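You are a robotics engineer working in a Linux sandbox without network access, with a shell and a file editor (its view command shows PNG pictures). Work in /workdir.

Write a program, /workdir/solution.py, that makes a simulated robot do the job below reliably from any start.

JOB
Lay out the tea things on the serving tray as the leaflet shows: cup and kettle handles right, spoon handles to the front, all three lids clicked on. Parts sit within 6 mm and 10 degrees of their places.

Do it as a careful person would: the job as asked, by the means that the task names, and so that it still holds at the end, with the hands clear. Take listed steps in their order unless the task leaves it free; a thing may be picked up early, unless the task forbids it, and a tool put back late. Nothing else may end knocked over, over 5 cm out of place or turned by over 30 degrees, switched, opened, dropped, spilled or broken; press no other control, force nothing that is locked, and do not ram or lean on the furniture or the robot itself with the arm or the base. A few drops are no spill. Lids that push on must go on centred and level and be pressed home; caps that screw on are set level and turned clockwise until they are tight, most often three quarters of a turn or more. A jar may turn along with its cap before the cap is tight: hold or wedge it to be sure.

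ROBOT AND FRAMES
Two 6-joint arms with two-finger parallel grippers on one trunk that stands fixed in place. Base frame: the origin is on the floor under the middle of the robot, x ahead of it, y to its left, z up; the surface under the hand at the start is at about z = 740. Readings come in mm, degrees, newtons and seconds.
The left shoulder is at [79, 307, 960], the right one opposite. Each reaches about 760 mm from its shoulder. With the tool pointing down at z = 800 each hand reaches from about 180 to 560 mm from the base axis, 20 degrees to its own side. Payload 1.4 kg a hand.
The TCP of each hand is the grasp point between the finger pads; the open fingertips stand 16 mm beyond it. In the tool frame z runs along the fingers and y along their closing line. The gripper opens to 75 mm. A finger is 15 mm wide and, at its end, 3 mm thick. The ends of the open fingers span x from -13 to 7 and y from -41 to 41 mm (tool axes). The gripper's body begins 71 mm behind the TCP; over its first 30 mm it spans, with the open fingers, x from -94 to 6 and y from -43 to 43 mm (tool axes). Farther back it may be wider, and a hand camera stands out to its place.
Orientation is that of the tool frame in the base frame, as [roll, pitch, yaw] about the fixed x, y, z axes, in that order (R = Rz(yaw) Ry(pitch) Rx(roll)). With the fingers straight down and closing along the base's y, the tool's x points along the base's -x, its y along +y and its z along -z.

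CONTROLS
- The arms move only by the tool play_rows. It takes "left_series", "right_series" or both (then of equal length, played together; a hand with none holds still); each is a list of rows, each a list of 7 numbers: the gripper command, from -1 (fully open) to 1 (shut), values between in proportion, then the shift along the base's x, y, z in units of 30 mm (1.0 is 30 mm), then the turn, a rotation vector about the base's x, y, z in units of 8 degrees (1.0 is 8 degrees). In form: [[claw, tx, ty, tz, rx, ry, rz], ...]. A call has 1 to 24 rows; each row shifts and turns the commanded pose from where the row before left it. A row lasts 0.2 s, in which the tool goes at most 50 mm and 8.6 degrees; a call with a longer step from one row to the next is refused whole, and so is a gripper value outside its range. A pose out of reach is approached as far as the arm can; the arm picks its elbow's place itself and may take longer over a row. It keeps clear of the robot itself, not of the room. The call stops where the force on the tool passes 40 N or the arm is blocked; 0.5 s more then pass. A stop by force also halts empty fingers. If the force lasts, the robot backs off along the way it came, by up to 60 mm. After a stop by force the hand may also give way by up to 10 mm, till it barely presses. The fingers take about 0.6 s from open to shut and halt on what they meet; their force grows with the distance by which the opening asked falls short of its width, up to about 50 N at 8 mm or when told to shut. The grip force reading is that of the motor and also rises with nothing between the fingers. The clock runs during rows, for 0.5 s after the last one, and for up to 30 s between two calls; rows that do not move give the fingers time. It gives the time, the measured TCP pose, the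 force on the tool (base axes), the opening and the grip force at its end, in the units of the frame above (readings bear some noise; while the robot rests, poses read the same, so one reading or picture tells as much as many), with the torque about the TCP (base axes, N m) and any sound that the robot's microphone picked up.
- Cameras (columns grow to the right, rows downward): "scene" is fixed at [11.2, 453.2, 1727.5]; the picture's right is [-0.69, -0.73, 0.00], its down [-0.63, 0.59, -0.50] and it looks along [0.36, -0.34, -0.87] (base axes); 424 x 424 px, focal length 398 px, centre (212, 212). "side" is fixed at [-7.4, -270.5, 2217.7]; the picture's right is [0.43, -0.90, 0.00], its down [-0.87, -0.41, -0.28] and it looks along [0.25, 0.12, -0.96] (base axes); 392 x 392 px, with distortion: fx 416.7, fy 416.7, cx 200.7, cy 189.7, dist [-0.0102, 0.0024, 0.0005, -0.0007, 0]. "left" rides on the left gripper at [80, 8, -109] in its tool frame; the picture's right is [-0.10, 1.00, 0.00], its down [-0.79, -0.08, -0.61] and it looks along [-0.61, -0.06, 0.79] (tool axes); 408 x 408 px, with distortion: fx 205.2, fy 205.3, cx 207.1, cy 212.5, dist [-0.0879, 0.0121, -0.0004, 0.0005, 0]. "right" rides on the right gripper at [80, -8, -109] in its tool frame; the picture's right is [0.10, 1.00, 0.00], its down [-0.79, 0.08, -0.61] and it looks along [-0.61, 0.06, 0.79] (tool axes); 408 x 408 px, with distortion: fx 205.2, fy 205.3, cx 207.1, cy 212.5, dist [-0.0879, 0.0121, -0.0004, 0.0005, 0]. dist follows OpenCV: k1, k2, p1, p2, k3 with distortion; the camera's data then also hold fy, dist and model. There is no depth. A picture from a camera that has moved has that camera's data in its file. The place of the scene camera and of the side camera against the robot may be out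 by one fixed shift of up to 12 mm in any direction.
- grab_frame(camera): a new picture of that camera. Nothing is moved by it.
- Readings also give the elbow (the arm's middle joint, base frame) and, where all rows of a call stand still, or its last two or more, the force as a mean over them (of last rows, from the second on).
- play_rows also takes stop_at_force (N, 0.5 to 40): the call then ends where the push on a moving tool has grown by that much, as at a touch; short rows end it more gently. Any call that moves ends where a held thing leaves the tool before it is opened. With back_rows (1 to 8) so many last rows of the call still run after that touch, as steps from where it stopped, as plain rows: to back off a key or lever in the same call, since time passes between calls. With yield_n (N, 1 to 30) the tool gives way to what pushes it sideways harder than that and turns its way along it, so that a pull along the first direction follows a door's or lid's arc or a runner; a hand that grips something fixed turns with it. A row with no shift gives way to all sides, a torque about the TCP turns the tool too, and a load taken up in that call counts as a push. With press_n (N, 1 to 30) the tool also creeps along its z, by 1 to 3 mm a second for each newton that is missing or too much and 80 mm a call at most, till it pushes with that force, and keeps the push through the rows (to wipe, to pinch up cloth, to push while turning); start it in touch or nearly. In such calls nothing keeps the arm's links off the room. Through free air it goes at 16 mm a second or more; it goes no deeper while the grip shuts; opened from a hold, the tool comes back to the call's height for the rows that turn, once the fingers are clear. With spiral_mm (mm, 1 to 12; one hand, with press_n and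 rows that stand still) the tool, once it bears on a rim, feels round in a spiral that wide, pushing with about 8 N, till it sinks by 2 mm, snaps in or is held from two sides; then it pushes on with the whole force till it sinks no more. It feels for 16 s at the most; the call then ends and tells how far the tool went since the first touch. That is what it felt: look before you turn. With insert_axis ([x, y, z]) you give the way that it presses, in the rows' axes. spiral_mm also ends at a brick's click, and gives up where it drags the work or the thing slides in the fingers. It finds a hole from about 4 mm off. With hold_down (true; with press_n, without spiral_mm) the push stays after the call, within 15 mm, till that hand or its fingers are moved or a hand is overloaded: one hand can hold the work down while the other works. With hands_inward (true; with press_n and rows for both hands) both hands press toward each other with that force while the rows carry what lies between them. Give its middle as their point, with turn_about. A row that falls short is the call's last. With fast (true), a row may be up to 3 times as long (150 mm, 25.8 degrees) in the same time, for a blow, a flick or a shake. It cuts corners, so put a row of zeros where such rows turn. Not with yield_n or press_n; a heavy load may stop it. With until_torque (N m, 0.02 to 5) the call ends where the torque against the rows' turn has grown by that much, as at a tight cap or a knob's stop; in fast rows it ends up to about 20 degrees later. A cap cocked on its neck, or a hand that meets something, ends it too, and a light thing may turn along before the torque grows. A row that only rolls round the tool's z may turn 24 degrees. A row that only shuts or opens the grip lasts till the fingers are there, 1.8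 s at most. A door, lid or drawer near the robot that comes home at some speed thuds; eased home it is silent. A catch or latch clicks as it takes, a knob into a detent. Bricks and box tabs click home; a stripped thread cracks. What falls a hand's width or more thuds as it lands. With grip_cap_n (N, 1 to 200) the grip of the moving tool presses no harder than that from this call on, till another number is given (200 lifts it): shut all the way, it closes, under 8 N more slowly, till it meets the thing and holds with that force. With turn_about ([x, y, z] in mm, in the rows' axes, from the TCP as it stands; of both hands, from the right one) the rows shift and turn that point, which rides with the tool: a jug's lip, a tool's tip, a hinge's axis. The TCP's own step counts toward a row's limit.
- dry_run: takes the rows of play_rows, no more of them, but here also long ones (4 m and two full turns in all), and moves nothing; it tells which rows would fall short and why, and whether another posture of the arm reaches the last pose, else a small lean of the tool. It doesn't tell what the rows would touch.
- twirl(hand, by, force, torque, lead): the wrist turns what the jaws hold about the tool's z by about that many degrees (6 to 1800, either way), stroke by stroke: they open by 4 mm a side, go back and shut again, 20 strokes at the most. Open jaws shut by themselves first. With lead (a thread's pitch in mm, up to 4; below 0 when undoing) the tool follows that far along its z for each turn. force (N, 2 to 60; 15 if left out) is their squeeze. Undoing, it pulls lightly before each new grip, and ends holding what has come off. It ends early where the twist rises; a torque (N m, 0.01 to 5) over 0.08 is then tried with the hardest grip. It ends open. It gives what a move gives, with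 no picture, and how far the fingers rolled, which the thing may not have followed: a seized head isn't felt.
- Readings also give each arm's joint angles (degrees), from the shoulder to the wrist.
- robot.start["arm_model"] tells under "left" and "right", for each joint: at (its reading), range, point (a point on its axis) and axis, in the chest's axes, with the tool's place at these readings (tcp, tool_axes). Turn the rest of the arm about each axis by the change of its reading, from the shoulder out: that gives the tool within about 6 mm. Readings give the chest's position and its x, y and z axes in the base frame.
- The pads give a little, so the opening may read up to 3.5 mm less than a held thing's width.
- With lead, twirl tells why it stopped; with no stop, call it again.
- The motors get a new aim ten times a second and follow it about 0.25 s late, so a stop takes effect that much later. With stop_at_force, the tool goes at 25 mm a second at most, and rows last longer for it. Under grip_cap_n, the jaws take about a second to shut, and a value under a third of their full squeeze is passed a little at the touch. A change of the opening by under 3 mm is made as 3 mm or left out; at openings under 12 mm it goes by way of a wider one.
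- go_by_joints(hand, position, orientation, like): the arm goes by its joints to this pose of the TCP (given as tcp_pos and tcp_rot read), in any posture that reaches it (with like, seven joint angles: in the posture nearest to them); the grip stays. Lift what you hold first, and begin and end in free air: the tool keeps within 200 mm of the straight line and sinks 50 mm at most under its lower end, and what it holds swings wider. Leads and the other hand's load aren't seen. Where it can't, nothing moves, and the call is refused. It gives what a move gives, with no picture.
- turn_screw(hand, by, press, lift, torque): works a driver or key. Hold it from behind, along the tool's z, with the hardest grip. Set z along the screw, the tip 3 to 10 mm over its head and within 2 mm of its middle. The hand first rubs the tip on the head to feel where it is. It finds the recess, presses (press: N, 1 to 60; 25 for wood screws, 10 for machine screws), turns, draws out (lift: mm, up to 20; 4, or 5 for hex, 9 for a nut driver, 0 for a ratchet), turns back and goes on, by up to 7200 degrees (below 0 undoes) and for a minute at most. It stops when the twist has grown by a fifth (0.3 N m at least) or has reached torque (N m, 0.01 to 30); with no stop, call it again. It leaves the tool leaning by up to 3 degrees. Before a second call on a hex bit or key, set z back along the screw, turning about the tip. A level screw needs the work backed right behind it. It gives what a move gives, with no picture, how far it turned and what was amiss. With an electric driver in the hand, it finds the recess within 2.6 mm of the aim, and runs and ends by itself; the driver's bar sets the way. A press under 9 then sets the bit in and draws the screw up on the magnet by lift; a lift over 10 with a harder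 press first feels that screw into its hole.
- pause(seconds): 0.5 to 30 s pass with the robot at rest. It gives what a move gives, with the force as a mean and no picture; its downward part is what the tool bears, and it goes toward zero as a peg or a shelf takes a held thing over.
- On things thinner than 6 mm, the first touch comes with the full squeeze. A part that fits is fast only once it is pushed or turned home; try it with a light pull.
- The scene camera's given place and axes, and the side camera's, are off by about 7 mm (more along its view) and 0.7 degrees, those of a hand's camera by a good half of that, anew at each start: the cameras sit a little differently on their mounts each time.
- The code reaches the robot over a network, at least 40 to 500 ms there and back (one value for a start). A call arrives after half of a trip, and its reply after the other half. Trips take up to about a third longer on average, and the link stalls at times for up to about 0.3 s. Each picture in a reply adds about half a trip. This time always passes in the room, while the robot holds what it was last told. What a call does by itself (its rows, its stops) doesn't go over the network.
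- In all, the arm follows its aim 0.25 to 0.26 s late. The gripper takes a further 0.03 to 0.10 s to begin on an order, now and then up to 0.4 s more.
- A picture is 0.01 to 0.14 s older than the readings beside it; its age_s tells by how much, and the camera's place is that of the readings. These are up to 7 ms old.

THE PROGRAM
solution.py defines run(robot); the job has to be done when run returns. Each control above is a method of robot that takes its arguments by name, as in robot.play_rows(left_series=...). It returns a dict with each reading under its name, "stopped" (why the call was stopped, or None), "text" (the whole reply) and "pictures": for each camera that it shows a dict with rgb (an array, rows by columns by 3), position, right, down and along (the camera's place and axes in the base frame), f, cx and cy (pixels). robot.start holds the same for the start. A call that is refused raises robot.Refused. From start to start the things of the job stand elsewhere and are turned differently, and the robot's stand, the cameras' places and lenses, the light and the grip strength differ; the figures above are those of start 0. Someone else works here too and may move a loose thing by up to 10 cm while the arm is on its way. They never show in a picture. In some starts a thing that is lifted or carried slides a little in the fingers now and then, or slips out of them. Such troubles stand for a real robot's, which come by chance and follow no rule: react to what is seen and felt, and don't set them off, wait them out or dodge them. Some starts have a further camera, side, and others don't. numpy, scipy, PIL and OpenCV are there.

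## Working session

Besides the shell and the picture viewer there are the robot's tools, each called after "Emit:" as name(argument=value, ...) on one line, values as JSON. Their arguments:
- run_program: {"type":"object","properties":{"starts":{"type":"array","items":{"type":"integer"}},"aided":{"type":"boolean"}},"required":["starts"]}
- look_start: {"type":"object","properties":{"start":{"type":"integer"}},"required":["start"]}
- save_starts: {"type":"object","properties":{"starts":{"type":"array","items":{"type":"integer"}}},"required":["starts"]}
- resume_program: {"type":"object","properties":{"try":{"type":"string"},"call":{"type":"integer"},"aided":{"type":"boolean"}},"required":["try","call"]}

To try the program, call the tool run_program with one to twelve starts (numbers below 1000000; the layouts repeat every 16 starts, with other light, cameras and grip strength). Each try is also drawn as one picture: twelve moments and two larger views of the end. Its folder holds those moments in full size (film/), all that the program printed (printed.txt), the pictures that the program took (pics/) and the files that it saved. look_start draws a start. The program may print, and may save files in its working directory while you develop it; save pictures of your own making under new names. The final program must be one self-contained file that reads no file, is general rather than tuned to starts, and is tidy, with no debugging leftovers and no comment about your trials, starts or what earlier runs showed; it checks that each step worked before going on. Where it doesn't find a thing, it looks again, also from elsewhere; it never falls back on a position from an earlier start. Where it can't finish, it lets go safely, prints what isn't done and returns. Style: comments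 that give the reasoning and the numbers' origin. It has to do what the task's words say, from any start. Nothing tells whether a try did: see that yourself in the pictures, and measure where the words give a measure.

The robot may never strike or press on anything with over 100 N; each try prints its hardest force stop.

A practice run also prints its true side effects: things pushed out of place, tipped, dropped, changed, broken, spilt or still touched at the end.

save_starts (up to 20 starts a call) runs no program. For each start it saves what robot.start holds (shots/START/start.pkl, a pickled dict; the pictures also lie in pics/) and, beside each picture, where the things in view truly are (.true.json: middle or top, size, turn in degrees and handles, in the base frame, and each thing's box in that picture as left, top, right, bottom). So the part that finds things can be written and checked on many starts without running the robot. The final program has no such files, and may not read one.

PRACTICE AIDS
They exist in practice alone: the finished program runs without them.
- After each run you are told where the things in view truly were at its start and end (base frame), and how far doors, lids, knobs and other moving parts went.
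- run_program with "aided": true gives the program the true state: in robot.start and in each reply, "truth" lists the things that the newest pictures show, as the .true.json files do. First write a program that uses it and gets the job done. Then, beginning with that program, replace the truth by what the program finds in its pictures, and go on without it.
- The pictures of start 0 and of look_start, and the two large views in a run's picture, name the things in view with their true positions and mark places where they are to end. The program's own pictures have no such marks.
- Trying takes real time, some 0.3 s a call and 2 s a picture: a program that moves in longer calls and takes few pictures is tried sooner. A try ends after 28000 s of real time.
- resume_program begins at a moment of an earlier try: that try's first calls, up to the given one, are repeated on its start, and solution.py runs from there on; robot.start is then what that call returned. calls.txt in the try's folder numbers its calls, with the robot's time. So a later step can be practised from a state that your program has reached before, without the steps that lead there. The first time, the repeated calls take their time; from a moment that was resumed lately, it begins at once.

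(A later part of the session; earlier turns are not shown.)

```bash
cd /workdir && sed -n 421,808p src/p8_job.py
```

```text
            found = find(thing.kind, views, last[:2], (radius + 70,) * 2, self.ground,
                         self.others(thing), taken)
            for score, glimpse in found[:2]:
                thing.pose = glimpse.pose
                if score > 2.5 * SEEN or score > 0.7 * SEEN and self.confirm(thing):
                    return
                thing.pose = was
        self.things.remove(thing)

    def in_hand(self, move, view, spread):
        """Find how the thing lies in the jaws: as expected, unless a slide explains the view better.
        Gives whether it has slid far.

        The axes are the level line in the pads, the closing line and the third, about upright."""
        across = view.tcp[:3, 1]
        level = unit(np.cross(across, (0, 0, 1)))
        frame = view.tcp @ shift(-3, 0, 8)
        frame[:3, :3] = np.c_[level, across, np.cross(level, across)]
        expected, others = view.tcp @ move.held, self.others(move.thing)

        def tried(pose, spread, reach):
            twists = window(*zip(reach, (1.5, 1.5, 1.5, 3, 3, 3)))
            return fit([(move.kind.shape, pose)], [view], others, spread, frame, twists[twists[:, 2] < 2])

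        # A saucer droops from its rim; other things swing about the closing line. Nothing slides up.
        swings = turn(0, (-24, -12, 0, 12, 24)) if move.kind.entry else turn(1, (-14, 0, 14))
        steady, score, count = tried(expected, spread, 2 * spread)
        slid, better, _ = max((tried(frame @ swing @ inv(frame) @ expected, SLID, (12, 1.5, 9, 6, 6, 3))
                               for swing in swings), key=lambda entry: entry[1])
        move.thing.pose = slid if better - 1.1 * score > max(0.04, 6 / max(count, 1)) else steady
        move.held = inv(view.tcp) @ move.thing.pose
        return norm(between(expected, move.thing.pose)) > 5

    def amiss(self, thing, place):
        """How far the thing is from sitting in the place; up to 1 is good enough."""
        seats = self.seats(place)
        if place in LIDS + PACKS:
            # A pack that lies in its tub, or a lid that has snapped on, can't be placed any better.
            seats, slack = seats[1:], 2
        else:
            slack = 1
        return max(max(norm(off[:3, 3] * (1, 1, 0.7)) / NEAR, tilt_of(off) / SQUARE,
                       abs(wrap(yaw_of(off), thing.kind.period or 1)) / SQUARE)
                   for off in [inv(seat) @ thing.pose for seat in seats]) / slack

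    # -- handling

    def reach_for(self, arm, pose, rise, point, entry=0.0):
        """Go down to the pose, settling on the way where nothing is touched yet: rise above it.

        The point of the tool is what has to go in exactly."""
        before = shift(z=rise) @ backed(pose, entry)
        arm.follow(line(arm, arm.pose, shift(z=7) @ before), speed=20, rest=1)
        arm.follow(line(arm, shift(z=7) @ before, before), speed=7, rest=1)
        arm.settle(before, 0.9, point)
        return line(arm, before, pose, 6)

    def back_off(self, move, height=HOVER):
        """Go up from a grasp, the way the fingers came if they are empty, and out from the board.

        Where the robot is in its own way, the fingers go less far back, and farther out."""
        arm, holding = move.arm, move.held is not None
        for back, out in ((1, 0), (0.6, 0), (0.3, 8), (0, 20)):
            start = arm.pose
            corners = [start, shift(z=8) @ start if holding else backed(start, back * move.kind.entry)]
            end = hover(arm, self.terrain(move.thing), shift(out) @ corners[1], height - 8 * holding,
                        arm.gap, move.carried)
            out = end[0, 3] - corners[1][0, 3]
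            corners += [shift(out, 0, out / 3 if holding else min(2 * out, height)) @ corners[1], end]
            way = np.vstack([line(arm, a, b, 7) for a, b in zip(corners, corners[1:])])
            with suppress(InOwnWay):
                return arm.follow(way[:np.argmin(np.r_[leeway(way) > 0, False])], speed=14, rest=3)
        raise InOwnWay

    def take(self, move):
        """Look at the thing, grip it and lift it. Gives False if it needs another grasp after all."""
        arm, thing, kind = move.arm, move.thing, move.kind
        arm.snapped = False
        terrain = self.terrain()
        self.travel(arm, hover(arm, terrain, backed(move.target, kind.entry), HOVER, move.opening),
                    terrain, move.opening)
        pose = self.spot(thing, [arm.look()], STANDING)
        if pose is None:
            raise Blocked("it isn't there")
        thing.pose, thing.place = pose, None
        grasp = pose @ move.open
        if leeway(arm.solve(grasp)) < 2.5:
            return False
        tips = apply(grasp, hand_solids(move.opening)[0][0])[:, 2].min()
        rise = 1 if kind.entry else pose[2, 3] + kind.shape.high[2] + 3 - tips
        arm.follow(self.reach_for(arm, grasp, rise, (0, 0, 12), kind.entry), speed=7, rest=1, touch=True)
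        arm.settle(grasp, 1.6, height=0.8, tries=4, touch=True)
        before = arm.pose
        if before[2, 3] - grasp[2, 3] > np.clip(rise / 2, 4.5, 8):
            raise Blocked("the fingers have come down on something")
        arm.grip(0, 6, grip_cap_n=kind.squeeze)
        if not move.gripped():
            raise Blocked("the jaws missed it")
        spread = TAKEN
        if kind.entry:
            move.held = hanging(inv(pose) @ before)
        else:
            # The jaws have centred the thing, and have turned it some way into line with them.
            middle, skew = apply(move.shut, (-3, 0, 8)), wrap(yaw_of(move.open) - yaw_of(move.shut))
            held = inv(arm.pose) @ pose
            move.held = shift(y=-apply(held, middle)[1]) @ held @ about(middle, turn(2, 0.7 * skew))
            spread = TAKEN + abs(skew) * np.array([0.12, 0, 0, 0, 0, 0.25])
        move.origin = pose @ move.open @ inv(move.shut)
        arm.load = kind.weight
        self.back_off(move)
        if not move.gripped():
            raise Blocked("it slipped out")
        self.in_hand(move, arm.look(), spread)
        if not kind.entry:
            move.width = max(move.width, arm.gap)
        return True

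    def lower(self, move, view, host, aim, rise, drop):
        """From over the aim, which is given in the frame of the thing host: line the held thing up
        with it, and lower it. Gives the aim as the arm has it, and how much too high the thing stays."""
        arm, point = move.arm, move.held[:3, 3]
        drift = self.square_up(view, host.pose @ aim, move.thing)
        if host is not self.tray:
            # The host was seen better before, with nothing in the hand to hide it.
            pose = self.spot(host, [view], SEATED, 3.0)
            if pose is not None and norm(between(host.pose, pose)[:2]) < 3.5:
                host.pose = pose
        aim = drift @ host.pose @ aim
        if move.kind.entry:
            # Let go, a leaning saucer slides down the finger by some 4 mm.
            aim = shift(*-11 * (aim @ move.shut @ move.held)[:2, 2]) @ aim
        pose = move.touch_down(aim)
        way = self.reach_for(arm, pose, rise + 4, point)
        if rise > 15:
            # On a long way down the joints stray again.
            again = shift(z=0 if drop else 4) @ pose
            arm.follow(line(arm, arm.pose, again, 6), speed=7, rest=1, touch=True)
            arm.settle(again, 1.0, point, tries=3, touch=True)
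        if not drop:
            # Aimed a little low, and then left to its weight, the thing is sure to come down.
            arm.follow(line(arm, arm.pose, shift(z=-1.5) @ pose, 6), speed=7, rest=1, touch=True)
            arm.unload()
        elif rise <= 15:
            arm.follow(way, speed=7, rest=1, touch=True)
        return aim, arm.pose[2, 3] - pose[2, 3]

    def put(self, move, misses=()):
        """Set the held thing down at the best of its aims, and see how it stands. Gives whether that
        was the place. misses: the hand's pose and how far off the thing stood, at earlier goes."""
        arm, thing, kind, place, landings = move.arm, move.thing, move.kind, move.place, 0
        for _ in range(14):
            aim, final = self.destination(move)
            _, host, foot, mouth = PLAN[place] if final else (None, "tray", 0, 3)
            host, drop, lid = self.at(host), kind.drop * final, final and place in LIDS
            rise, terrain, move.target = max(mouth - foot - drop, 0), self.terrain(thing), move.touch_down(aim)
            self.travel(arm, hover(arm, terrain, move.target, rise + 22, arm.gap, move.carried), terrain,
                        arm.gap, move.carried)
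            view = arm.look()
            if not move.gripped():
                raise Blocked("it slipped out")
            if self.in_hand(move, view, KEPT):
                continue
            # A miss is likely to come again if the hand is turned as it was then. What keeps landing
            # on an edge is tried 2 mm to one side.
            aside = (landings > 1) * 2 * np.array([np.cos(2.4 * landings), np.sin(2.4 * landings)])
            aside -= final * sum(miss / 2 for pose, miss in misses if norm(between(pose, move.target)[3:]) < 25)
            reached, high = self.lower(move, view, host, inv(host.pose) @ shift(*aside) @ aim, rise, drop)
            landings += 1
            if lid:
                before = arm.pose[2, 3]
                arm.press()
                high += arm.pose[2, 3] - before
            # Only a thing that has caught on an edge of its place is lifted off for another go.
            if arm.snapped or high < (2.5 if lid else 4.5) or kind.entry or not final or landings > 3:
                break
            arm.load = kind.weight
            self.back_off(move, rise + 22 - high)
        else:
            raise Blocked("it keeps sliding in the jaws")
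        thing.pose = shift(z=-drop) @ reached
        self.let_go(move, reached, loosened(move.width) if final else move.opening)
        self.inspect(arm, thing, closely=final)
        return final

    def let_go(self, move, aim, opening):
        arm, kind = move.arm, move.kind
        if kind.entry:
            # The saucer's far side is down already; the lower finger lets the rest down.
            pose, leaning = arm.pose, arm.pose @ move.held
            rim = unit(apply(inv(move.held), (-3, 0, 0)) * (1, 1, 0)) * SAUCER_RIM[0] + (0, 0, SAUCER_RIM[1])
            flat = stood(*aim[:3, 3], yaw_of(leaning))
            way = apply(flat, rim) - apply(leaning, rim) + pad_normal(pose) * (opening - move.width) / 2
        move.held = None
        arm.grip(opening)
        if arm.gap < opening - 4:
            # The fingers bear on something from inside, and would lift it.
            arm.grip(arm.gap - 1.5)
        if kind.entry:
            arm.follow(line(arm, arm.pose, shift(*way) @ pose, 4), speed=5, touch=True)
        self.back_off(move)

    def press_home(self, lid):
        """Push on the middle of a lid with the shut fingertips. Gives whether it has snapped on.

        Pressed while it is held off its middle, a lid goes down at one end only."""
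        poses, costs = pokes()
        poses, arms = shift(*apply(lid.pose, (0, 0, lid.kind.shape.high[2]))) @ poses, list(self.arms.values())
        costs = costs + np.array([rate(arm, self.terrain(lid), poses, 0) for arm in arms])
        if not np.isfinite(costs.min()):
            return False
        hand, k = np.unravel_index(costs.argmin(), costs.shape)
        arm, above = arms[hand], shift(z=30) @ poses[k]
        self.travel(arm, above, self.terrain(), 0)
        arm.snapped = False
        pose = self.square_up(arm.look(), lid.pose, lid) @ poses[k]
        try:
            self.reach_for(arm, pose, 5, (-3, 0, 16))
            arm.follow(line(arm, arm.pose, shift(z=-2) @ pose, 6), speed=7, rest=1, touch=True)
            arm.press()
        finally:
            arm.follow(line(arm, arm.pose, above, 7), speed=14, rest=3)
        self.inspect(arm, lid, closely=True)
        return arm.snapped

    def recover(self, move):
        """After a carry has gone wrong: set the thing down if it is still held, else find it anew."""
        arm, thing, where = move.arm, move.thing, move.arm.pose[:3, 3]
        arm.troubles.append(np.nan_to_num(arm.solve(move.target)))
        if move.held is not None and move.gripped() and not arm.snapped:
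            arm.load = move.kind.weight
            self.back_off(move, 25)
            rests = self.stagings(move.kind, self.terrain(thing))
            move.place, move.aims = None, [(move.origin, 0)] + [(pose, 1) for pose in rests]
            self.put(move)
            return
        if move.held is not None:
            thing.pose = stood(*where[:2], self.ground(where[:2]), yaw_of(thing.pose))
        arm.load, move.held = 0.0, None
        if arm.claw > 0.9 and arm.gap > 1.5:
            # Opened any wider, the fingers might sweep things away.
            arm.grip(loosened(arm.gap))
        self.back_off(move)
        self.look_for(thing, thing.middle)

    def tidy(self):
        if self.move:
            self.recover(self.move)
            self.move = None

    def in_the_way(self, thing, place):
        """The things that stand on this one or on the place. A pack goes along with its tub."""
        there = Thing(thing.kind, self.goal(place))
        others = [t for t in self.things if t.kind.squeeze and t is not thing and t.place not in PACKS]
        return [t for t in others if thing.covers(t.middle) and t.pose[2, 3] > thing.pose[2, 3]
                or not t.place and there.covers(apply(t.pose, t.kind.bulk)).any()]

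    def next_move(self, place):
        """The best first carry for any thing that could go to the place. It looks again if there is none."""
        name = PLAN[place][0]
        for _ in range(2):
            things = [thing for thing in self.things if thing.kind.name == name and not thing.place]
            options = []
            for thing in things:
                obstacles = self.in_the_way(thing, place)
                cost, move = self.choose(obstacles[0], None) if obstacles else self.choose(thing, place)
                options.append((cost + 20 * len(obstacles), move))
            move = min(options, key=lambda option: option[0], default=(np.inf, None))[1]
            if move:
                return move
            for thing in things:
                self.look_for(thing, thing.middle)
            if not things:
                self.survey()
        raise Lost(f"the {name} is " + ("out of reach" if things else "not to be seen"))

    def lay(self, place):
        """Bring a thing to the place, carry by carry, until a picture shows that it sits there."""
        host, misses = PLAN[place][1], []
        for attempt in range(12):
            with suppress(Blocked):
                self.tidy()
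                if not self.filled(host):
                    self.lay(host)
                self.move = move = self.next_move(place)
                final = self.take(move) and self.put(move, misses)
                self.move = None
                if not final or move.thing not in self.things:
                    continue
                sits = self.amiss(move.thing, place) < 1 + attempt / 20
                if place in LIDS:
                    sits = move.arm.snapped or sits and self.press_home(move.thing)
                if sits:
                    move.thing.place = place
                    return
                miss = move.thing.pose[:2, 3] - self.goal(place)[:2, 3]
                if norm(miss) < 12:
                    misses.append((move.target, miss))
                if host != "tray" and place not in LIDS:
                    self.check(self.at(host))
        raise Lost(f"the {PLAN[place][0]} won't sit")

    # -- the whole

    def filled(self, place):
        return place == "tray" or any(thing.place == place for thing in self.things)

    def check(self, thing):
        """Look closely at a thing that has been laid. Pushed out of its place, it loses it."""
        place = thing.place
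        arm = self.arms["left" if thing.pose[1, 3] > self.tray.pose[1, 3] - 60 else "right"]
        if self.look_round(arm, [thing.middle[:2]], (230, 280, 340)):
            self.inspect(arm, thing, closely=True)
            kept = thing in self.things and self.filled(PLAN[place][1]) and self.amiss(thing, place) < 1.4
            thing.place = place if kept else None

    def review(self):
        """Look the tray over, and check each thing that doesn't seem to be in its place."""
        views = []
        for x, y in ((110, 70), (110, -70), (-110, -70), (-110, 70)):
            spot = self.tray.pose @ shift(x, y)
            for view in self.look_round(self.arms["right" if x > 0 else "left"], [spot[:2, 3]], (260, 300, 350)):
                self.square_up(view, spot)
                views.append(view)
        for place in PLAN:
            # What lies under another thing is judged by that.
            hidden = any(place in beneath(above) for above in PLAN if self.filled(above))
            if self.filled(place) and self.filled(PLAN[place][1]) and not hidden:
                thing = self.at(place)
                near = best_views(views, thing.middle, 2)
                pose = self.spot(thing, near, SET_DOWN) if near else None
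                if pose is None or self.amiss(Thing(thing.kind, pose), place) > 1.15:
                    self.check(thing)

    def lay_all(self):
        """The leaflet's steps in their order, with a look over the tray after steps 2, 5 and 6.

        What has gone wrong gets another go in the next round."""
        places = list(PLAN)
        for last in ("kettle", "right spoon", "right cup", "right cup"):
            todo = [place for place in places[:places.index(last) + 1] if not self.filled(place)]
            for place in todo:
                if all(map(self.filled, beneath(place))) and not self.filled(place):
                    try:
                        self.lay(place)
                    except Lost as why:
                        self.reasons[place] = str(why)
            if todo:
                with suppress(Blocked):
                    self.tidy()
                    self.review()

    def finish(self):
        """Leave nothing in the jaws, and take the hands clear."""
        for _ in range(3):
            with suppress(Blocked):
                self.tidy()
        move = self.move
        if move and move.held is not None:
            # There was no way to a good spot: straight down onto whatever is below.
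            arm, terrain = move.arm, self.terrain(move.thing)
            points = apply(arm.pose, move.carried)
            height = (points[:, 2] - terrain.top[terrain.cells(points)]).min()
            with suppress(Blocked):
                arm.follow(line(arm, arm.pose, shift(z=-height) @ arm.pose, 6), speed=7, touch=True)
            arm.load, move.held = 0.0, None
            with suppress(Blocked):
                arm.grip(move.opening)
                self.back_off(move)
        for arm in self.arms.values():
            with suppress(Blocked):
                self.park(arm, self.terrain())


def run(robot):
    job = Job(robot)
    try:
        job.calibrate()
        job.survey()
        job.lay_all()
    except (Blocked, Lost) as why:
        print("Stopped:", why)
    finally:
        job.finish()
    undone = [place for place in PLAN if not job.filled(place)]
    for place in undone:
        print(f"Not done: the {PLAN[place][0]} ({place}):", job.reasons.get(place, "it isn't in its place"))
    if not undone:
        print("The tray is laid.")
```

```bash
cd /workdir && cat src/p2_arm.py
```

```text
# ----------------------------------------------------------------------------------------------
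# Pictures
# ----------------------------------------------------------------------------------------------


# Brightness and two colour differences; these count for more, as shadows leave them alone.
OPPONENT = np.array([[1 / 3, 1 / 3, 1 / 3], [1.1, -1.1, 0], [0.45, 0.45, -0.9]], np.float32).T


def hand_solids(gap):
    """The two fingers, the body, the wrist, its motor, the camera and its rod, in the tool frame.

    Each is a stack of rectangles. The task's figures are filled in from pictures that one hand
    took of the other."""
    def stack(*levels):
        return np.array([[(x0, y0, z), (x1, y0, z), (x1, y1, z), (x0, y1, z)]
                         for z, x0, x1, y0, y1 in levels], float)

    def block(z, x, half):
        return stack(*[(level, *x, -half, half) for level in z])

    finger = stack((16, -11.5, 5.5, 0, 3), (0, -24, 6, 0, 7), (-20, -44, 6, 0, 13),
                   (-40, -68, 6, 0, 19), (-54, -94, 6, 0, 23), (-64, -94, 6, 0, 25)) + (0, gap / 2, 0)
    return [finger, finger * (1, -1, 1), block((-64, -89), (-94, 6), 43),
            block((-89, -195), (-72, -16), 28), block((-89, -115), (-94, -70), 16),
            stack((-107, 88, 90, -21, 21), (-122, 72, 103, -21, 21), (-137, 85, 87, -21, 21)),
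            block((-119, -129), (-15, 72), 10)]


# The board that the arms are mounted on stands out over the table's edge (measured in pictures).
BOARD_FRONT, BOARD_END, BOARD_TOP = 162.0, 435.0, 858.0


def hand_corners(gap):
    return np.concatenate(hand_solids(gap)).reshape(-1, 3)


def off_robot(points):
    """How far points are from that board, or from under it, and from the shoulders on it."""
    x, y, z = points[..., 0], abs(points[..., 1]), points[..., 2]
    beyond = np.stack([x - BOARD_FRONT, y - BOARD_END, z - BOARD_TOP], -1)
    board = norm(beyond.clip(0)) + beyond.max(-1).clip(None, 0)
    return np.minimum(board, np.maximum(np.hypot(x - 60, y - 300) - 60, z - 1060))


class View:
    """A picture, with the pose of the camera that took it (x right, y down, z along)."""

    def __init__(self, picture, pose, gap=None):
        self.rgb = np.asarray(picture["rgb"], np.float32)
        self.lab = cv2.GaussianBlur(self.rgb, (0, 0), 0.5) @ OPPONENT
        self.pose, self.gap = pose, gap
        self.focal = np.array([picture["f"], picture.get("fy", picture["f"])])
        self.centre = np.array([picture["cx"], picture["cy"]]) - 0.5   # as pixel indices
        self.dist = np.asarray(picture.get("dist", np.zeros(5)), float)

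    @property
    def eye(self):
        return self.pose[:3, 3]

    def project(self, points):
        """Pixel columns and rows of points; those behind the camera land far off the picture."""
        p = (points - self.eye) @ self.pose[:3, :3]
        depth = np.maximum(p[..., 2], 1.0)
        x, y = np.clip(p[..., 0] / depth, -3, 3), np.clip(p[..., 1] / depth, -3, 3)
        k1, k2, p1, p2, k3 = self.dist
        r2 = x * x + y * y
        gain = 1 + r2 * (k1 + r2 * (k2 + r2 * k3))
        return np.stack([x * gain + 2 * p1 * x * y + p2 * (r2 + 2 * x * x),
                         y * gain + p1 * (r2 + 2 * y * y) + 2 * p2 * x * y],
                        -1) * self.focal + self.centre

    def mask_hand(self, tcp):
        """Note how far each pixel is from the camera's own gripper and from the picture's border."""
        clear = np.pad(np.ones(np.array(self.rgb.shape[:2]) - 2, np.uint8), 1)
        for solid in hand_solids(self.gap)[:3]:
            uv = self.project(apply(tcp, solid.reshape(-1, 3))).astype(np.float32)
            cv2.fillConvexPoly(clear, np.round(cv2.convexHull(uv)).astype(np.int32), 0)
        clear[int(self.project(apply(tcp, (0, 0, -68)))[1]):] = 0
        self.room = cv2.distanceTransform(clear, cv2.DIST_L2, 3)

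    def free(self, uv):
        return sample(self.room, uv)


def sample(image, uv, outside=0.0):
    """The image's values at the pixel places uv (any shape), interpolated."""
    flat = np.asarray(uv, np.float32).reshape(-1, 2)
    count = len(flat)
    padded = np.zeros((-(-max(count, 1) // 1024) * 1024, 2), np.float32)
    padded[:count] = flat
    got = cv2.remap(image, padded.reshape(-1, 1024, 2), None, cv2.INTER_LINEAR,
                    borderValue=(outside,) * 4)
    return got.reshape((-1,) + image.shape[2:])[:count].reshape(uv.shape[:-1] + image.shape[2:])


def robust_fit(residual, x, scale, spread, rounds=4):
    """Gauss-Newton under a Cauchy loss, x held near zero by the given spreads.

    Gives the solution and its information matrix."""
    x = np.array(x, float)
    prior = np.diag(1 / np.square(spread))
    for _ in range(rounds):
        r = residual(x)
        J = np.stack([(residual(x + 0.01 * e) - r) / 0.01 for e in np.eye(len(x))], 1)
        w = 1 / (scale ** 2 + r ** 2)
        info = (J.T * w) @ J + prior
        x -= np.linalg.solve(info, (J.T * w) @ r + prior @ x)
    return x, info


# ----------------------------------------------------------------------------------------------
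# The arms: true poses from the readings, and moves that allow for the soft, sticky joints
# ----------------------------------------------------------------------------------------------

# A joint that slides one way (+1 or -1) under a torque (N m) trails its command by so many degrees:
# way * (a + b * |torque|) + c * torque + d. Each row has a, b, c, d for one joint, from stepping it;
# the spreads are how much these differ from arm to arm.
TRAIL = np.array([[0.27, 0, 0, 0], [0.2, 0.13, 0, -0.15], [0.1, 0.15, 0, 0], [0.65, 0.1, -1.0, 0],
                  [0.5, 2.5, -0.5, 0], [0.55, 0, 0, 0]])
TRAIL_SPREAD = np.array([[0.1, 0, 0, 0.05], [0.2, 0.03, 0.04, 0.3], [0.2, 0.04, 0.06, 0.2],
                         [0.2, 0.2, 0.5, 0.2], [0.15, 0.8, 0.8, 0.1], [0.15, 0.8, 0.8, 0.1]])
STICK = np.array([0.43, 1.43, 0.98, 0.68, 0.78, 0.73])   # about the most that friction holds, degrees
STIFF = np.radians([80e3, 80e3, 80e3, 20e3, 10e3, 10e3])   # N mm per degree, from pressing on the table
# What the readings miss, from pictures of the tray in many postures: a link yields under its own
# weight (degrees per N m), and stays behind its motor by a share of the trail.
SAG = np.array([0.0, 0.06, 0.0, 0.55, 0.3, 0.0])
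LASH = np.array([0.45, 0.04, 0.01, 0.03, 0.15, 0.11])
# The rest differs at each start and is calibrated: six joint offsets, the camera's shift and turn
# on its mount, and the shift and tilt of the arm's foot. These are the spreads they show.
ERROR_SPREAD = np.array([0.8, 0.3, 0.3, 1.8, 1.8, 1.9, 2.5, 2, 2, 0.3, 0.4, 0.8, 6, 4, 2, 0.4, 0.9])
OPEN = 75.0


def mount_of(hand):
    """The hand camera in the tool frame, as the task gives it."""
    s = 1 if hand == "left" else -1
    along, right = unit(np.array([-0.6092, -0.0597 * s, 0.7908])), np.array([-0.0975 * s, 0.9952, 0])
    down = unit(np.cross(along, right))
    T = shift(80.0, 7.9 * s, -109.7)
    T[:3, :3] = np.c_[np.cross(down, along), down, along]
    return T


def weight_torques(F, load=0.0):
    """Rough torque (N m) at each joint of the links' weight (in kg below) and of a load (N)."""
    at = [f[..., :3, 3] for f in F]
    hand = at[6] - 35 * F[6][..., :3, 0] - 90 * F[6][..., :3, 2]
    loads = ((0, at[0]), (1.2, (at[1] + at[2]) / 2), (0.85, (at[2] + at[3]) / 2),
             (0.45, (at[3] + at[4]) / 2), (0.35, at[4]), (0.6, hand), (load / 9.81, at[6]))
    axes = (F[0][..., :3, 2], F[1][..., :3, 1], F[2][..., :3, 1], F[3][..., :3, 1],
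            -F[4][..., :3, 0], -F[5][..., :3, 2])
    torques = []
    for j, axis in enumerate(axes):
        lever = sum(mass * (middle - at[j]) for mass, middle in loads[j:]) * 9.81e-3
        torques.append(axis[..., 1] * lever[..., 0] - axis[..., 0] * lever[..., 1])
    return np.stack(torques, -1)


class Friction:
    """Learns one joint's trail (a Gaussian process). Cases are rows of angle, way, torque and load."""

    def __init__(self, joint):
        self.mean, self.spread = TRAIL[joint], TRAIL_SPREAD[joint]
        self.cases = np.zeros((0, 4))
        self.misses = self.doubts = self.weights = np.zeros(0)

    @staticmethod
    def terms(cases):
        _, way, torque, _ = cases.T
        return np.c_[way, way * abs(torque), torque, np.ones(len(cases))]

    def likeness(self, cases):
        """The gears add a ripple: about 0.17 degrees that last for 8, and 0.12 that last for 0.4."""
        apart = cases[:, None] - self.cases
        ripple = sum(size ** 2 * np.exp(-(apart[..., 0] / length) ** 2 / 2)
                     for size, length in ((0.17, 8), (0.12, 0.4)))
        same_load = apart[..., 3] == 0
        return (self.terms(cases) * self.spread ** 2 @ self.terms(self.cases).T
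                + same_load * ((apart[..., 1] == 0) * ripple + (0.12 * cases[:, 3:]) ** 2))

    def learn(self, case, trail, doubt):
        self.cases, self.doubts = np.vstack([self.cases, case])[-90:], np.r_[self.doubts, doubt][-90:]
        self.misses = np.r_[self.misses, trail - self.terms(self.cases[-1:]) @ self.mean][-90:]
        # The older a case, the less it tells of the present posture.
        noise = self.doubts ** 2 + 0.2 ** 2 * (1 - 0.8 ** np.arange(len(self.misses))[::-1])
        self.weights = np.linalg.solve(self.likeness(self.cases) + np.diag(noise), self.misses)

    def trail(self, cases):
        return self.terms(cases) @ self.mean + self.likeness(cases) @ self.weights


class Blocked(Exception):
    """A move ended early, or didn't have its effect."""


class InOwnWay(Blocked):
    """A move wasn't begun, as the robot would have met itself."""


class Arm:
    def __init__(self, robot, hand):
        self.robot, self.hand = robot, hand
        self.errors = np.zeros(len(ERROR_SPREAD))
        self.claw = -1.0
        self.load = 0.0                  # weight in the hand, N
        self.way = np.zeros(6)           # the direction in which each joint last moved
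        self.frictions = [Friction(joint) for joint in range(6)]
        self.q = None
        self.snapped = False
        self.troubles = []               # postures in which something has gone wrong
        self.read(robot.start)
        self.aim = self.q.copy()         # the commanded joint angles
        self.aim_known = False

    def read(self, reply):
        h = self.hand
        q = (np.delete(reply[h + "_joint angles"], 2) - STRAIGHT) * SENSE[h]
        if self.q is not None:
            self.way = np.where(abs(q - self.q) > 0.15, np.sign(q - self.q), self.way)
        self.q = q
        self.reading = shift(*reply[h + "_tcp_pos"])
        self.reading[:3, :3] = Rotation.from_euler("xyz", reply[h + "_tcp_rot"], True).as_matrix()
        self.gap = reply[h + "_finger_gap"]
        self.force = np.array(reply.get(h + "_mean force", reply[h + "_contact_force"]))
        self.snapped |= "snap" in (reply.get("heard") or "")
        self.reply = reply

    # -- where the hand truly is

    def true(self, q, trail=0.0, errors=None):
        """The TCP's true pose at the read joint angles q."""
        e = self.errors if errors is None else errors
        q = q + e[:6] + SAG * weight_torques(links(self.hand, q)) - LASH * trail
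        foot = BASE[self.hand]
        return shift(*foot) @ nudge([*e[12:17], 0]) @ shift(*-foot) @ forward(self.hand, q)

    def solve(self, T):
        """The readings at which the TCP truly is at T."""
        e, foot = self.errors, BASE[self.hand]
        q = inverse(self.hand, shift(*foot) @ inv(nudge([*e[12:17], 0])) @ shift(*-foot) @ T)
        return q - e[:6] - SAG * weight_torques(links(self.hand, q))

    def mount(self, errors=None):
        e = self.errors if errors is None else errors
        T = mount_of(self.hand)
        T[:3, 3] += e[6:9]
        T[:3, :3] = nudge([0, 0, 0, *e[9:12]])[:3, :3] @ T[:3, :3]
        return T

    def state(self, reading=None):
        """What true_from needs to know of this moment."""
        trail = np.clip(self.aim - self.q, -STICK, STICK)
        return self.q, trail, self.reading if reading is None else reading

    def true_from(self, state, errors=None):
        # The joint readings are rounded, so they only supply the correction to the read pose.
        q, trail, reading = state
        return self.true(q, trail, errors) @ inv(forward(self.hand, q)) @ reading

    @property
    def pose(self):
        return self.true_from(self.state())

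    def look(self):
        picture = self.robot.grab_frame(camera=self.hand)["pictures"][self.hand]
        told = shift(*picture["position"])
        told[:3, :3] = Rotation.from_matrix(
            np.c_[picture["right"], picture["down"], picture["along"]]).as_matrix()
        state = self.state(told @ inv(mount_of(self.hand)))
        view = View(picture, self.true_from(state) @ self.mount(), self.gap)
        view.state, view.tcp, view.arm = state, self.true_from(state), self
        view.mask_hand(view.tcp)
        return view

    # -- moving

    def sync(self):
        """Make the commanded pose known again: go_by_joints sets it outright, where the arm is."""
        if not self.aim_known:
            aim = np.clip(self.commands(self.q, 0)[0], Q_MIN + 1, Q_MAX - 1)
            T = forward(self.hand, aim)
            try:
                self.read(self.robot.go_by_joints(
                    hand=self.hand, position=T[:3, 3].tolist(),
                    orientation=Rotation.from_matrix(T[:3, :3]).as_euler("xyz", True).tolist()))
                self.aim, self.aim_known = aim, True
            except self.robot.Refused:
                pass

    def give(self, q, push=(0.0, 0.0, 0.0)):
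        """How far the command has to lead the joints to bear the load and to push (N) as well."""
        return jacobian(self.hand, q)[:3].T @ np.add(push, (0, 0, self.load)) * np.degrees(1) / STIFF

    def cases(self, q, way):
        q = np.reshape(q, (-1, 6))
        F = links(self.hand, q)
        return np.stack(np.broadcast_arrays(q, way, weight_torques(F, self.load), self.load), -1)

    def commands(self, q, way):
        """The commands that bring the joints to the angles q as they slide the given ways.

        One that is to stay put (way 0) keeps most of its present trail, a little inside its slack."""
        def lead(cases):
            return [self.give(row) for row in cases[..., 0]] + np.stack(
                [friction.trail(cases[:, j]) for j, friction in enumerate(self.frictions)], 1)
        now = np.clip(self.aim - self.q - lead(self.cases(self.q, 0)), -0.6 * STICK, 0.6 * STICK)
        return q + lead(self.cases(q, way)) + 0.7 * now * np.equal(way, 0)

    def learn(self, way, beyond=0.0, doubt=0.05):
        """Note the trail of the joints that have just slid; those that stuck need more (beyond)."""
        trail = self.aim - self.q - self.give(self.q) + way * beyond
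        for j in np.flatnonzero(way):
            self.frictions[j].learn(self.cases(self.q, way)[0, j], trail[j], doubt)

    def play(self, aims, rest=0, claw=None, pushing=False, **options):
        """Lead the command through the joint angles aims, one row each, then rest some rows."""
        if not np.isfinite(aims).all():
            raise Blocked("out of reach")
        steps = [self.aim]
        for aim in np.clip(np.reshape(aims, (-1, 6)), Q_MIN + 0.3, Q_MAX - 0.3):
            off = between(forward(self.hand, steps[-1]), forward(self.hand, aim))
            count = int(max(norm(off[:3]) / 130, norm(off[3:]) / 22)) + 1
            steps += list(np.linspace(steps[-1], aim, count + 1)[1:])
        steps += [steps[-1]] * rest
        self.claw = self.claw if claw is None else max(claw, -1.0)
        for first in range(0, len(steps) - 1, 24):
            some = np.array(steps[first:first + 25])
            poses = forward(self.hand, some)
            rows = np.array([[self.claw, *between(a, b) / (30, 30, 30, 8, 8, 8)]
                             for a, b in zip(poses, poses[1:])])
            if norm(rows[:, 1:4]).max() > 1.6 or norm(rows[:, 4:]).max() > 1.05:
                options = dict(options, fast=True)
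            series = {self.hand + "_series": rows.tolist()}
            # Near itself the robot cuts a command short without a word, so it is asked first.
            close = off_robot(apply(poses, hand_corners(OPEN))).min() < 12
            if close and "would meet" in self.robot.dry_run(**series)["text"]:
                raise InOwnWay
            try:
                reply = self.robot.play_rows(**series, **options)
            except self.robot.Refused as refusal:
                raise Blocked(str(refusal)) from refusal
            self.read(reply)
            self.aim = some[-1]
            # Friction alone leaves a joint 3 degrees behind, and the tool 20 mm.
            free = self.aim - self.give(self.q)
            short = abs(free - self.q)[:3].max() > 6 and norm(
                between(forward(self.hand, free), self.reading)[:3]) > 25
            if reply["stopped"] or short and not pushing:
                self.aim, self.aim_known = self.commands(self.q, self.way)[0], False
                raise Blocked(reply["stopped"] or "the arm fell short")

    def follow(self, *legs, speed=45.0, rest=2, claw=None, touch=False):
        """Move through legs of joint angles at speed mm a row, easing off at the end of each.

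        A move that may end in touch with something tells nothing about the joints."""
        self.sync()
        path, start = [], self.q
        for leg in legs:
            corners = np.vstack([start, leg])
            if not np.isfinite(corners).all():
                raise Blocked("out of reach")
            fine = np.vstack([start] + [np.linspace(a, b, int(abs(b - a).max() / 5) + 2)[1:]
                                        for a, b in zip(corners, corners[1:])])
            places = forward(self.hand, fine)[:, :3, 3]
            # A degree of any joint is timed like 5 mm.
            length = np.r_[0, np.cumsum(np.maximum(norm(np.diff(places, axis=0)),
                                                   5 * abs(np.diff(fine, axis=0)).max(1)) + 1e-6)]
            if length[-1] < 0.3:
                continue
            count = int(np.ceil(length[-1] / speed)) + 1
            pace = np.minimum(1, np.minimum(np.arange(count) + 1, (count - np.arange(count)) / 1.3) / 2)
            marks = np.cumsum(pace) / pace.sum() * length[-1]
            path += list(np.stack([np.interp(marks, length, fine[:, j]) for j in range(6)], 1))
            start = fine[-1]
        if not path:
            return self.play([], max(rest, 1), claw)
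        # A joint is led only once it has 0.15 degrees to go; till then it is left inside its slack.
        ways, held, way, last, run = [], [], np.zeros(6), self.q, np.zeros(6)
        for q in path:
            step = np.where((abs(q - last) > 0.15) | ((q - last) * way > 0), q - last, 0)
            run = np.where(step * run < 0, step, run + step)
            way, last = np.where(step != 0, np.sign(step), way), last + step
            ways.append(way)
            held.append(last)
        self.play(self.commands(held, ways), rest, claw)
        self.way = np.where(way != 0, way, self.way)
        if not touch:
            # After a quick move, momentum has carried the joints some way into their slack.
            self.learn(way * (abs(run) > 0.7), speed / 400, speed / 200)

    def settle(self, T, within=0.8, point=(0, 0, 12), height=0.4, tries=6, touch=False):
        """Creep until a point of the tool is where the true pose T has it. Gives the miss, in mm.

        A joint sticks and then slips by some 0.15 degrees, so only those are moved that gain more
        than they scatter. A millimetre of height counts as height, a degree as 0.5 mm."""
        weights, extra = np.array([1, 1, height, 0.5, 0.5, 0.5]), np.zeros(6)
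        for attempt in range(tries + 1):
            off = weights * between(self.pose @ shift(*point), T @ shift(*point))
            if norm(off) < within or attempt == tries:
                return norm(off)
            J = jacobian(self.hand, self.q)
            J[:3] += np.radians(np.cross(J[3:].T, T[:3, :3] @ point)).T
            J, options = weights[:, None] * J, []
            for chosen in np.array(list(itertools.product((0, 1), repeat=6)))[1:]:
                A = J * chosen
                step = np.linalg.solve(A.T @ A + 0.02 * np.eye(6), A.T @ off)
                scatter = np.where(step * self.way > 0, 0.13, 0.2)
                options.append((np.square(off - J @ step).sum() + np.square(scatter * A).sum(), step))
            step, before = min(options, key=lambda option: option[0])[1], self.q
            self.play(self.commands(self.q + step, np.sign(step)) + extra * np.sign(step), rest=1)
            stuck = ((self.q - before) * np.sign(step) < 0.05) & (step != 0)
            if touch:
                extra += 0.3 * stuck
            else:
                self.learn(np.sign(step), 0.12 * stuck)

    def unload(self):
        """Take away the lead that bears the load's weight."""
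        aim, self.load = self.aim - self.give(self.q), 0.0
        self.play(aim, 1)

    def press(self):
        """Push a lid straight down, ever harder, till it is heard to snap; then ease off."""
        start, lead = self.aim, self.give(self.q, (0, 0, -1)) - self.give(self.q)
        # The robot takes itself for blocked when it is 110 mm short of its command.
        for force in np.minimum((8, 13, 18), 90 / norm(jacobian(self.hand, self.q)[:3] @ lead)):
            if not self.snapped:
                self.play(np.linspace(self.aim, start + force * lead, 4)[1:], 1, pushing=True)
        self.play(np.linspace(self.aim, start, 4)[1:], 1, pushing=True)
        return self.snapped

    def grip(self, opening, rest=3, **options):
        self.play([], rest, 1 - 2 * opening / OPEN, **options)
```

```bash
cd /workdir && cat dev.py | head -170; cat lg.sh sm.sh
```

```text
# ======================= development wrapper =======================
import pickle,time,base64,traceback,zlib
RESUME=None
PLACES=None
class Spy:
    def __init__(s,robot,n=0): s.r=robot;s.n=n;s.start=robot.start;s.Refused=robot.Refused;s.t=0;s.truth={};s.last=None
    def __getattr__(s,name):
        f=getattr(s.r,name)
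        def g(**k):
            s.n+=1;r=f(**k);s.t=r.get('t',s.t)
            for t in r.get('truth') or []: s.truth.setdefault(t['name'],{});s.last=r['truth']
            snd=r.get("heard")
            if r.get('stopped') or snd: L(f'   !! {snd} {(r.get("stopped") or "").split("hand): ")[-1][:60]}',*[l[-40:] for l in r['text'].split('\n') if 'first touch' in l])
            return r
        return g
_log=open('log.txt','w');SPY=None;VIEWS=[]
def L(*a): print(f'[{SPY.n} {SPY.t:.0f}s]',*a,file=_log,flush=True)
def R(v,d=1): return np.round(np.asarray(v,float),d).tolist()
def describe(G):
    z=G[:3,2];return f"tilt {np.degrees(np.arccos(-z[2]))*(1 if G[2,0]<=0 else -1):.0f} at {np.round(G[:3,3]).astype(int).tolist()}"
_look=Arm.look
def look(arm):
    v=_look(arm);v.i=len(VIEWS)
    VIEWS.append(dict(tag='run',h=arm.hand,rgb=v.rgb.astype(np.uint8),pose=v.pose,tcp=v.tcp,state=v.state,gap=v.gap,n=SPY.n,truth=SPY.last,fits=[],pic=dict(f=v.focal[0],fy=v.focal[1],cx=v.centre[0]+.5,cy=v.centre[1]+.5,dist=v.dist)));return v
Arm.look=look
_fit=fit;QUIET=[True];SC=[]
nm=lambda sh:next(k for k,v in JOB.kinds.items() if v.shape is sh)
def fit(bodies,views,others,spread,frame=None,window=None):
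    r=_fit(bodies,views,others,spread,frame,window)
    SC.append(r[1])
    if not QUIET[0]:
        F=bodies[0][1] if frame is None else frame
        d=between(np.eye(4),inv(F)@r[0]@inv(bodies[0][1])@F)
        L(f'   fit v{[v.i for v in views]} {nm(bodies[0][0])} d={R(d)} s={r[1]:.2f} n={r[2]:.0f}')
        for v in views: VIEWS[v.i]['fits'].append(dict(bodies=[(nm(a),b) for a,b in bodies],others=[(nm(a),b) for a,b in others],spread=spread,frame=frame,pose=r[0],score=r[1]))
    return r
_find=find
def find(kind,*a):
    q=QUIET[0];QUIET[0]=True;r=_find(kind,*a);QUIET[0]=q
    if not q: L('   find',kind.name,[(round(s,2),R(t.pose[:2,3],0)) for s,t in r[:3]])
    return r
_settle=Arm.settle
def settle(arm,T,*a,**k):
    n=SPY.n;b=between(arm.pose,T);r=_settle(arm,T,*a,**k);L(f'   settle {R(b[:3])} -> {R(between(arm.pose,T))} in {SPY.n-n}');return r
Arm.settle=settle
_grip=Arm.grip
def grip(arm,o,*a,**k):
    b=arm.pose;_grip(arm,o,*a,**k);L(f'   grip {o:.0f} gap {arm.gap:.1f} F {arm.reply[arm.hand+"_grip_force"]:.0f} moved {R(between(b,arm.pose)[:3])}')
Arm.grip=grip
TN={'kettle':'kettle','glass':'glass','napkin pack':'napkin pack','coaster':'coaster','stand':'napkin stand','saucer':'saucer','cup':'cup','spoon':'spoon','tea tub':'tea tub','sugar tub':'sugar tub','tea pack':'bag pack','sugar pack':'sachet','tray':'tray'}
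def truly(job,place):
    T=getattr(SPY,'last',None);name=PLAN[place][0]
    if not T or name not in TN: return ''
    for t in T:
        if 'tray' in t['name']: job._tt=stood(*t['centre'][:2],TABLE,t['yaw'])
    if not hasattr(job,'_tt'): return ''
    p=place
    while PLAN[p][1]!='tray': p=PLAN[p][1]
    G=job._tt@shift(*{**RINGS,**FRAMES}[p][:2]);o=[]
    for t in T:
        if TN[name] in t['name']:
            P=stood(*t['centre'][:2],t['foot_top_z'][0],t['yaw'])@shift({'kettle':-22.5,'cup':-13.3}.get(name,0));D=inv(G)@P
            o.append((norm(D[:2,3]),f"TRUE {R(D[:2,3])} yaw {wrap(yaw_of(D),job.kinds[name].period or 1):.1f} z {R(np.array(t['foot_top_z'])-TABLE)} tilt {t.get('tilt',0)}"))
    return min(o)[1] if o else ''
FR=[]
_follow=Arm.follow
def follow(arm,*legs,**k):
    q0=arm.q
    try: _follow(arm,*legs,**k)
    finally:
        if len(legs[-1]): FR.append(dict(h=arm.hand,q0=q0,to=np.array(legs[-1][-1]),q=arm.q,aim=arm.aim,way=arm.way,load=arm.load,speed=k.get('speed',45),touch=k.get('touch',False),n=SPY.n))
    if k.get('touch'): L(f'   reached, left {R(between(forward(arm.hand,arm.q),forward(arm.hand,legs[-1][-1])))} F {R(arm.force,0)}')
Arm.follow=follow
_press=Arm.press
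def press(arm,*a):
    b=arm.pose;n=SPY.n;r=_press(arm,*a);L(f'   press {r} in {SPY.n-n-1} moved {R(between(b,arm.pose)[:3])}');return r
Arm.press=press
LASTB=['']
def _binit(s,m='own way'): Exception.__init__(s,m);LASTB[0]=m[:60];L('   blocked:',m[:90])
Blocked.__init__=_binit
class Dev(Job):
    def take(s,move):
        thing=move.thing;L(f'  take {thing.kind.name} at {R(thing.pose[:3,3],0)} {move.arm.hand} {describe(thing.pose@move.open)} open {move.opening:.0f} skew {abs(move.open-move.shut).max()>0}');return Job.take(s,move)
    def put(s,move,*a):
        r=Job.put(s,move,*a)
        if r: G=s.goal(move.place);L(f'   stands {R(between(np.eye(4),inv(G)@move.thing.pose@min(move.kind.turns,key=lambda T:abs(wrap(yaw_of(inv(G)@move.thing.pose@T))))))}')
        return r
    def destination(s,move):
        aim,f=Job.destination(s,move);L(f'  put {"FINAL" if f else "stage"} {R(aim[:3,3],0)} {describe(move.touch_down(aim))} level {move.level}');return aim,f
    def lower(s,move,*a):
        r=Job.lower(s,move,*a);L(f'   high {r[1]:.1f}');return r
    def in_hand(s,move,view,spread):
        h=move.held;q=QUIET[0];QUIET[0]=True;SC.clear();r=Job.in_hand(s,move,view,spread);QUIET[0]=q
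        W=view.tcp;c=apply(W,(-3,0,8));d=between(W@h@inv(W@h)@shift(*c),W@move.held@inv(W@h)@shift(*c))
        VIEWS[view.i]['fits'].append(dict(bodies=[(move.kind.name,W@h)],others=[(nm(a),b) for a,b in s.others(move.thing)],spread=spread,frame=None,pose=W@move.held,score=SC[0],held=h))
        L(f'   in_hand v{view.i} d={R(d)} s={SC[0]:.2f}/{max(SC[1:]):.2f} gap {move.arm.gap:.1f} lean {tilt_of(W@move.held):.0f}');return r
    def recover(s,move):
        L('  RECOVER',LASTB[0],'gap',move.arm.gap);return Job.recover(s,move)
    def look_for(s,thing,*a):
        L('  LOOK FOR',thing.kind.name);return Job.look_for(s,thing,*a)
    def lay(s,place):
        s.checkpoint(place);L(f'{place.upper()} cpu {time.process_time():.0f}')
        try: return Job.lay(s,place)
        except Lost as e: L('FAILED',place,e);raise
        finally: L(f' = {place}',truly(s,place))
    def press_home(s,lid):
        L('  POKE');r=Job.press_home(s,lid);L('  poked',r);return r
    def confirm(s,t):
        r=Job.confirm(s,t);L('  confirm',R(t.pose[:3,3],0),r);return r
    def review(s):
        s.checkpoint('review'+str(sum(t.place is not None for t in s.things)));L('REVIEW');Job.review(s);L(' = review')
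    def check(s,thing):
        L('  CHECK',thing.place);Job.check(s,thing);L('  checked',thing.place)
    def survey(s):
        L('SURVEY');QUIET[0]=True;Job.survey(s);QUIET[0]=False;L('survey',len(s.things))
    def checkpoint(s,tag):
        st=dict(n=SPY.n,things=[(t.kind.name,t.pose,t.place) for t in s.things],out=s.out and s.out.hand,
            arms={h:{k:({a:b for a,b in v.items() if a not in('pictures','text','truth')} if k=='reply' else v) for k,v in vars(a).items() if k not in('robot','frictions')}|dict(fr=[vars(f) for f in a.frictions]) for h,a in s.arms.items()})
        CHECK.setdefault(tag,pickle.dumps(st));pickle.dump(CHECK,open('check.pkl','wb'))
CHECK={}
def dev_job(robot):
    global SPY,JOB
    SPY=Spy(robot)
    if RESUME:
        st=pickle.loads(zlib.decompress(base64.b64decode(RESUME)));SPY.n=st['n']
        SPY.start={**st['arms']['left']['reply'],**st['arms']['right']['reply']}
    JOB=job=Dev(SPY)
    for t in robot.start.get('truth') or []:
        if 'tray' in t['name']: job._tt=stood(*t['centre'][:2],TABLE,t['yaw'])
    if RESUME:
        job.things=[]
        for a,P,pl in st['things']: job.things.append(Thing(job.kinds[a],P));job.things[-1].place=pl
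        job.tray=job.things[0];job.surveyed=True;job.out=job.arms.get(st['out']);QUIET[0]=False
        for h in HANDS:
            for f,v in zip(job.arms[h].frictions,st["arms"][h].pop("fr")): vars(f).update(dict(doubts=0*v["misses"]+.1)|v)
            vars(job.arms[h]).update(st['arms'][h])
    return job
def dev_end(job):
    pickle.dump(dict(log=VIEWS,fr=FR,errors={h:job.arms[h].errors for h in HANDS},tray=job.tray.pose),open('log.pkl','wb'))
    print('cpu',round(time.process_time()))
def run(robot):
    job=dev_job(robot)
    try:
        if not RESUME: job.calibrate();job.survey()
        if PLACES:
            for place in PLACES: job.lay(place)
        else: job.lay_all()
    except Exception: L(traceback.format_exc());print('crash')
    finally:
        try: job.checkpoint('end');job.finish()
        except Exception: L(traceback.format_exc());print('crash')
        print('undone',[(p,job.reasons.get(p)) for p in PLAN if not job.filled(p)]);dev_end(job)
#!/bin/bash
# lg.sh run [from-regex] [to-regex]
f=/workdir/runs/$1/log.txt
awk -v a="$2" -v b="$3" 'a==""||$0~a{p=1} p&&b!=""&&$0~b{exit} p' $f | grep -v settle | sed 's/^\[\([0-9]*\) [0-9]*s\]/\1/; s/, /,/g; s/  */ /g; s/-0\.0/0/g; s/\.0\([],]\)/\1/g' | cut -c1-${W:-150}
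#!/bin/bash
# one line per run: attempts per place and troubles
for r in "$@"; do echo "== $r"; python3 - "$r" <<'PY'
import sys,re
out=[];n=0;ev=[]
for l in open(f'/workdir/runs/{sys.argv[1]}/log.txt'):
    t=l.split('] ',1)[-1].strip()
    if t.startswith('take'): n+=1
    elif t.startswith('RECOVER'): ev.append('R:'+re.sub(r"Blocked\(|['\")]",'',t[8:].split(' gap')[0])[:22])
    elif t.startswith('LOOK FOR'): ev.append('LF')
    elif t.startswith('SURVEY') and out: ev.append('SV')
    elif t.startswith('!!') and t!='!! snap': ev.append('!'+t[3:].replace('None','').strip()[:20])
    elif t.startswith('poked'): ev.append(t.replace(' ',''))
    elif t.startswith('checked'): ev.append('C:'+t[8:])
    elif t.startswith('DROP'): ev.append(t[:40])
    elif t.startswith('press False'): ev.append('nosnap')
    elif t.startswith('= '):
        m=re.match(r'= (.*?) ?(TRUE \[(.*?), (.*?)\] yaw (\S+) z .* tilt (\S+))?$',t);p=m[1].replace('left ','L').replace('right ','R').replace('sugar ','s').replace('tea ','t').replace('kettle ','k')
        s=p+(f'*{n}' if n>1 else '')
        if m[2]:
            e=(float(m[3])**2+float(m[4])**2)**.5
            if e>6.5 or abs(float(m[5]))>6 or float(m[6])>4: s+=f' BAD({e:.0f}mm,{m[5]},t{m[6]})'
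        import collections;c=collections.Counter(ev)
        if ev or s!=p: out.append(s+(' ['+','.join(k+(f'x{v}' if v>1 else '') for k,v in c.items())+']' if ev else ''))
        else: out.append('.')
        n=0;ev=[]
    elif t.startswith('FAILED'): out.append(t[:70])
    elif 'Error' in t or re.match(r'\w*(Blocked|Lost|StopIteration)',t): out.append('CRASH '+t[:90])
print(' '.join(out))
PY
done
```

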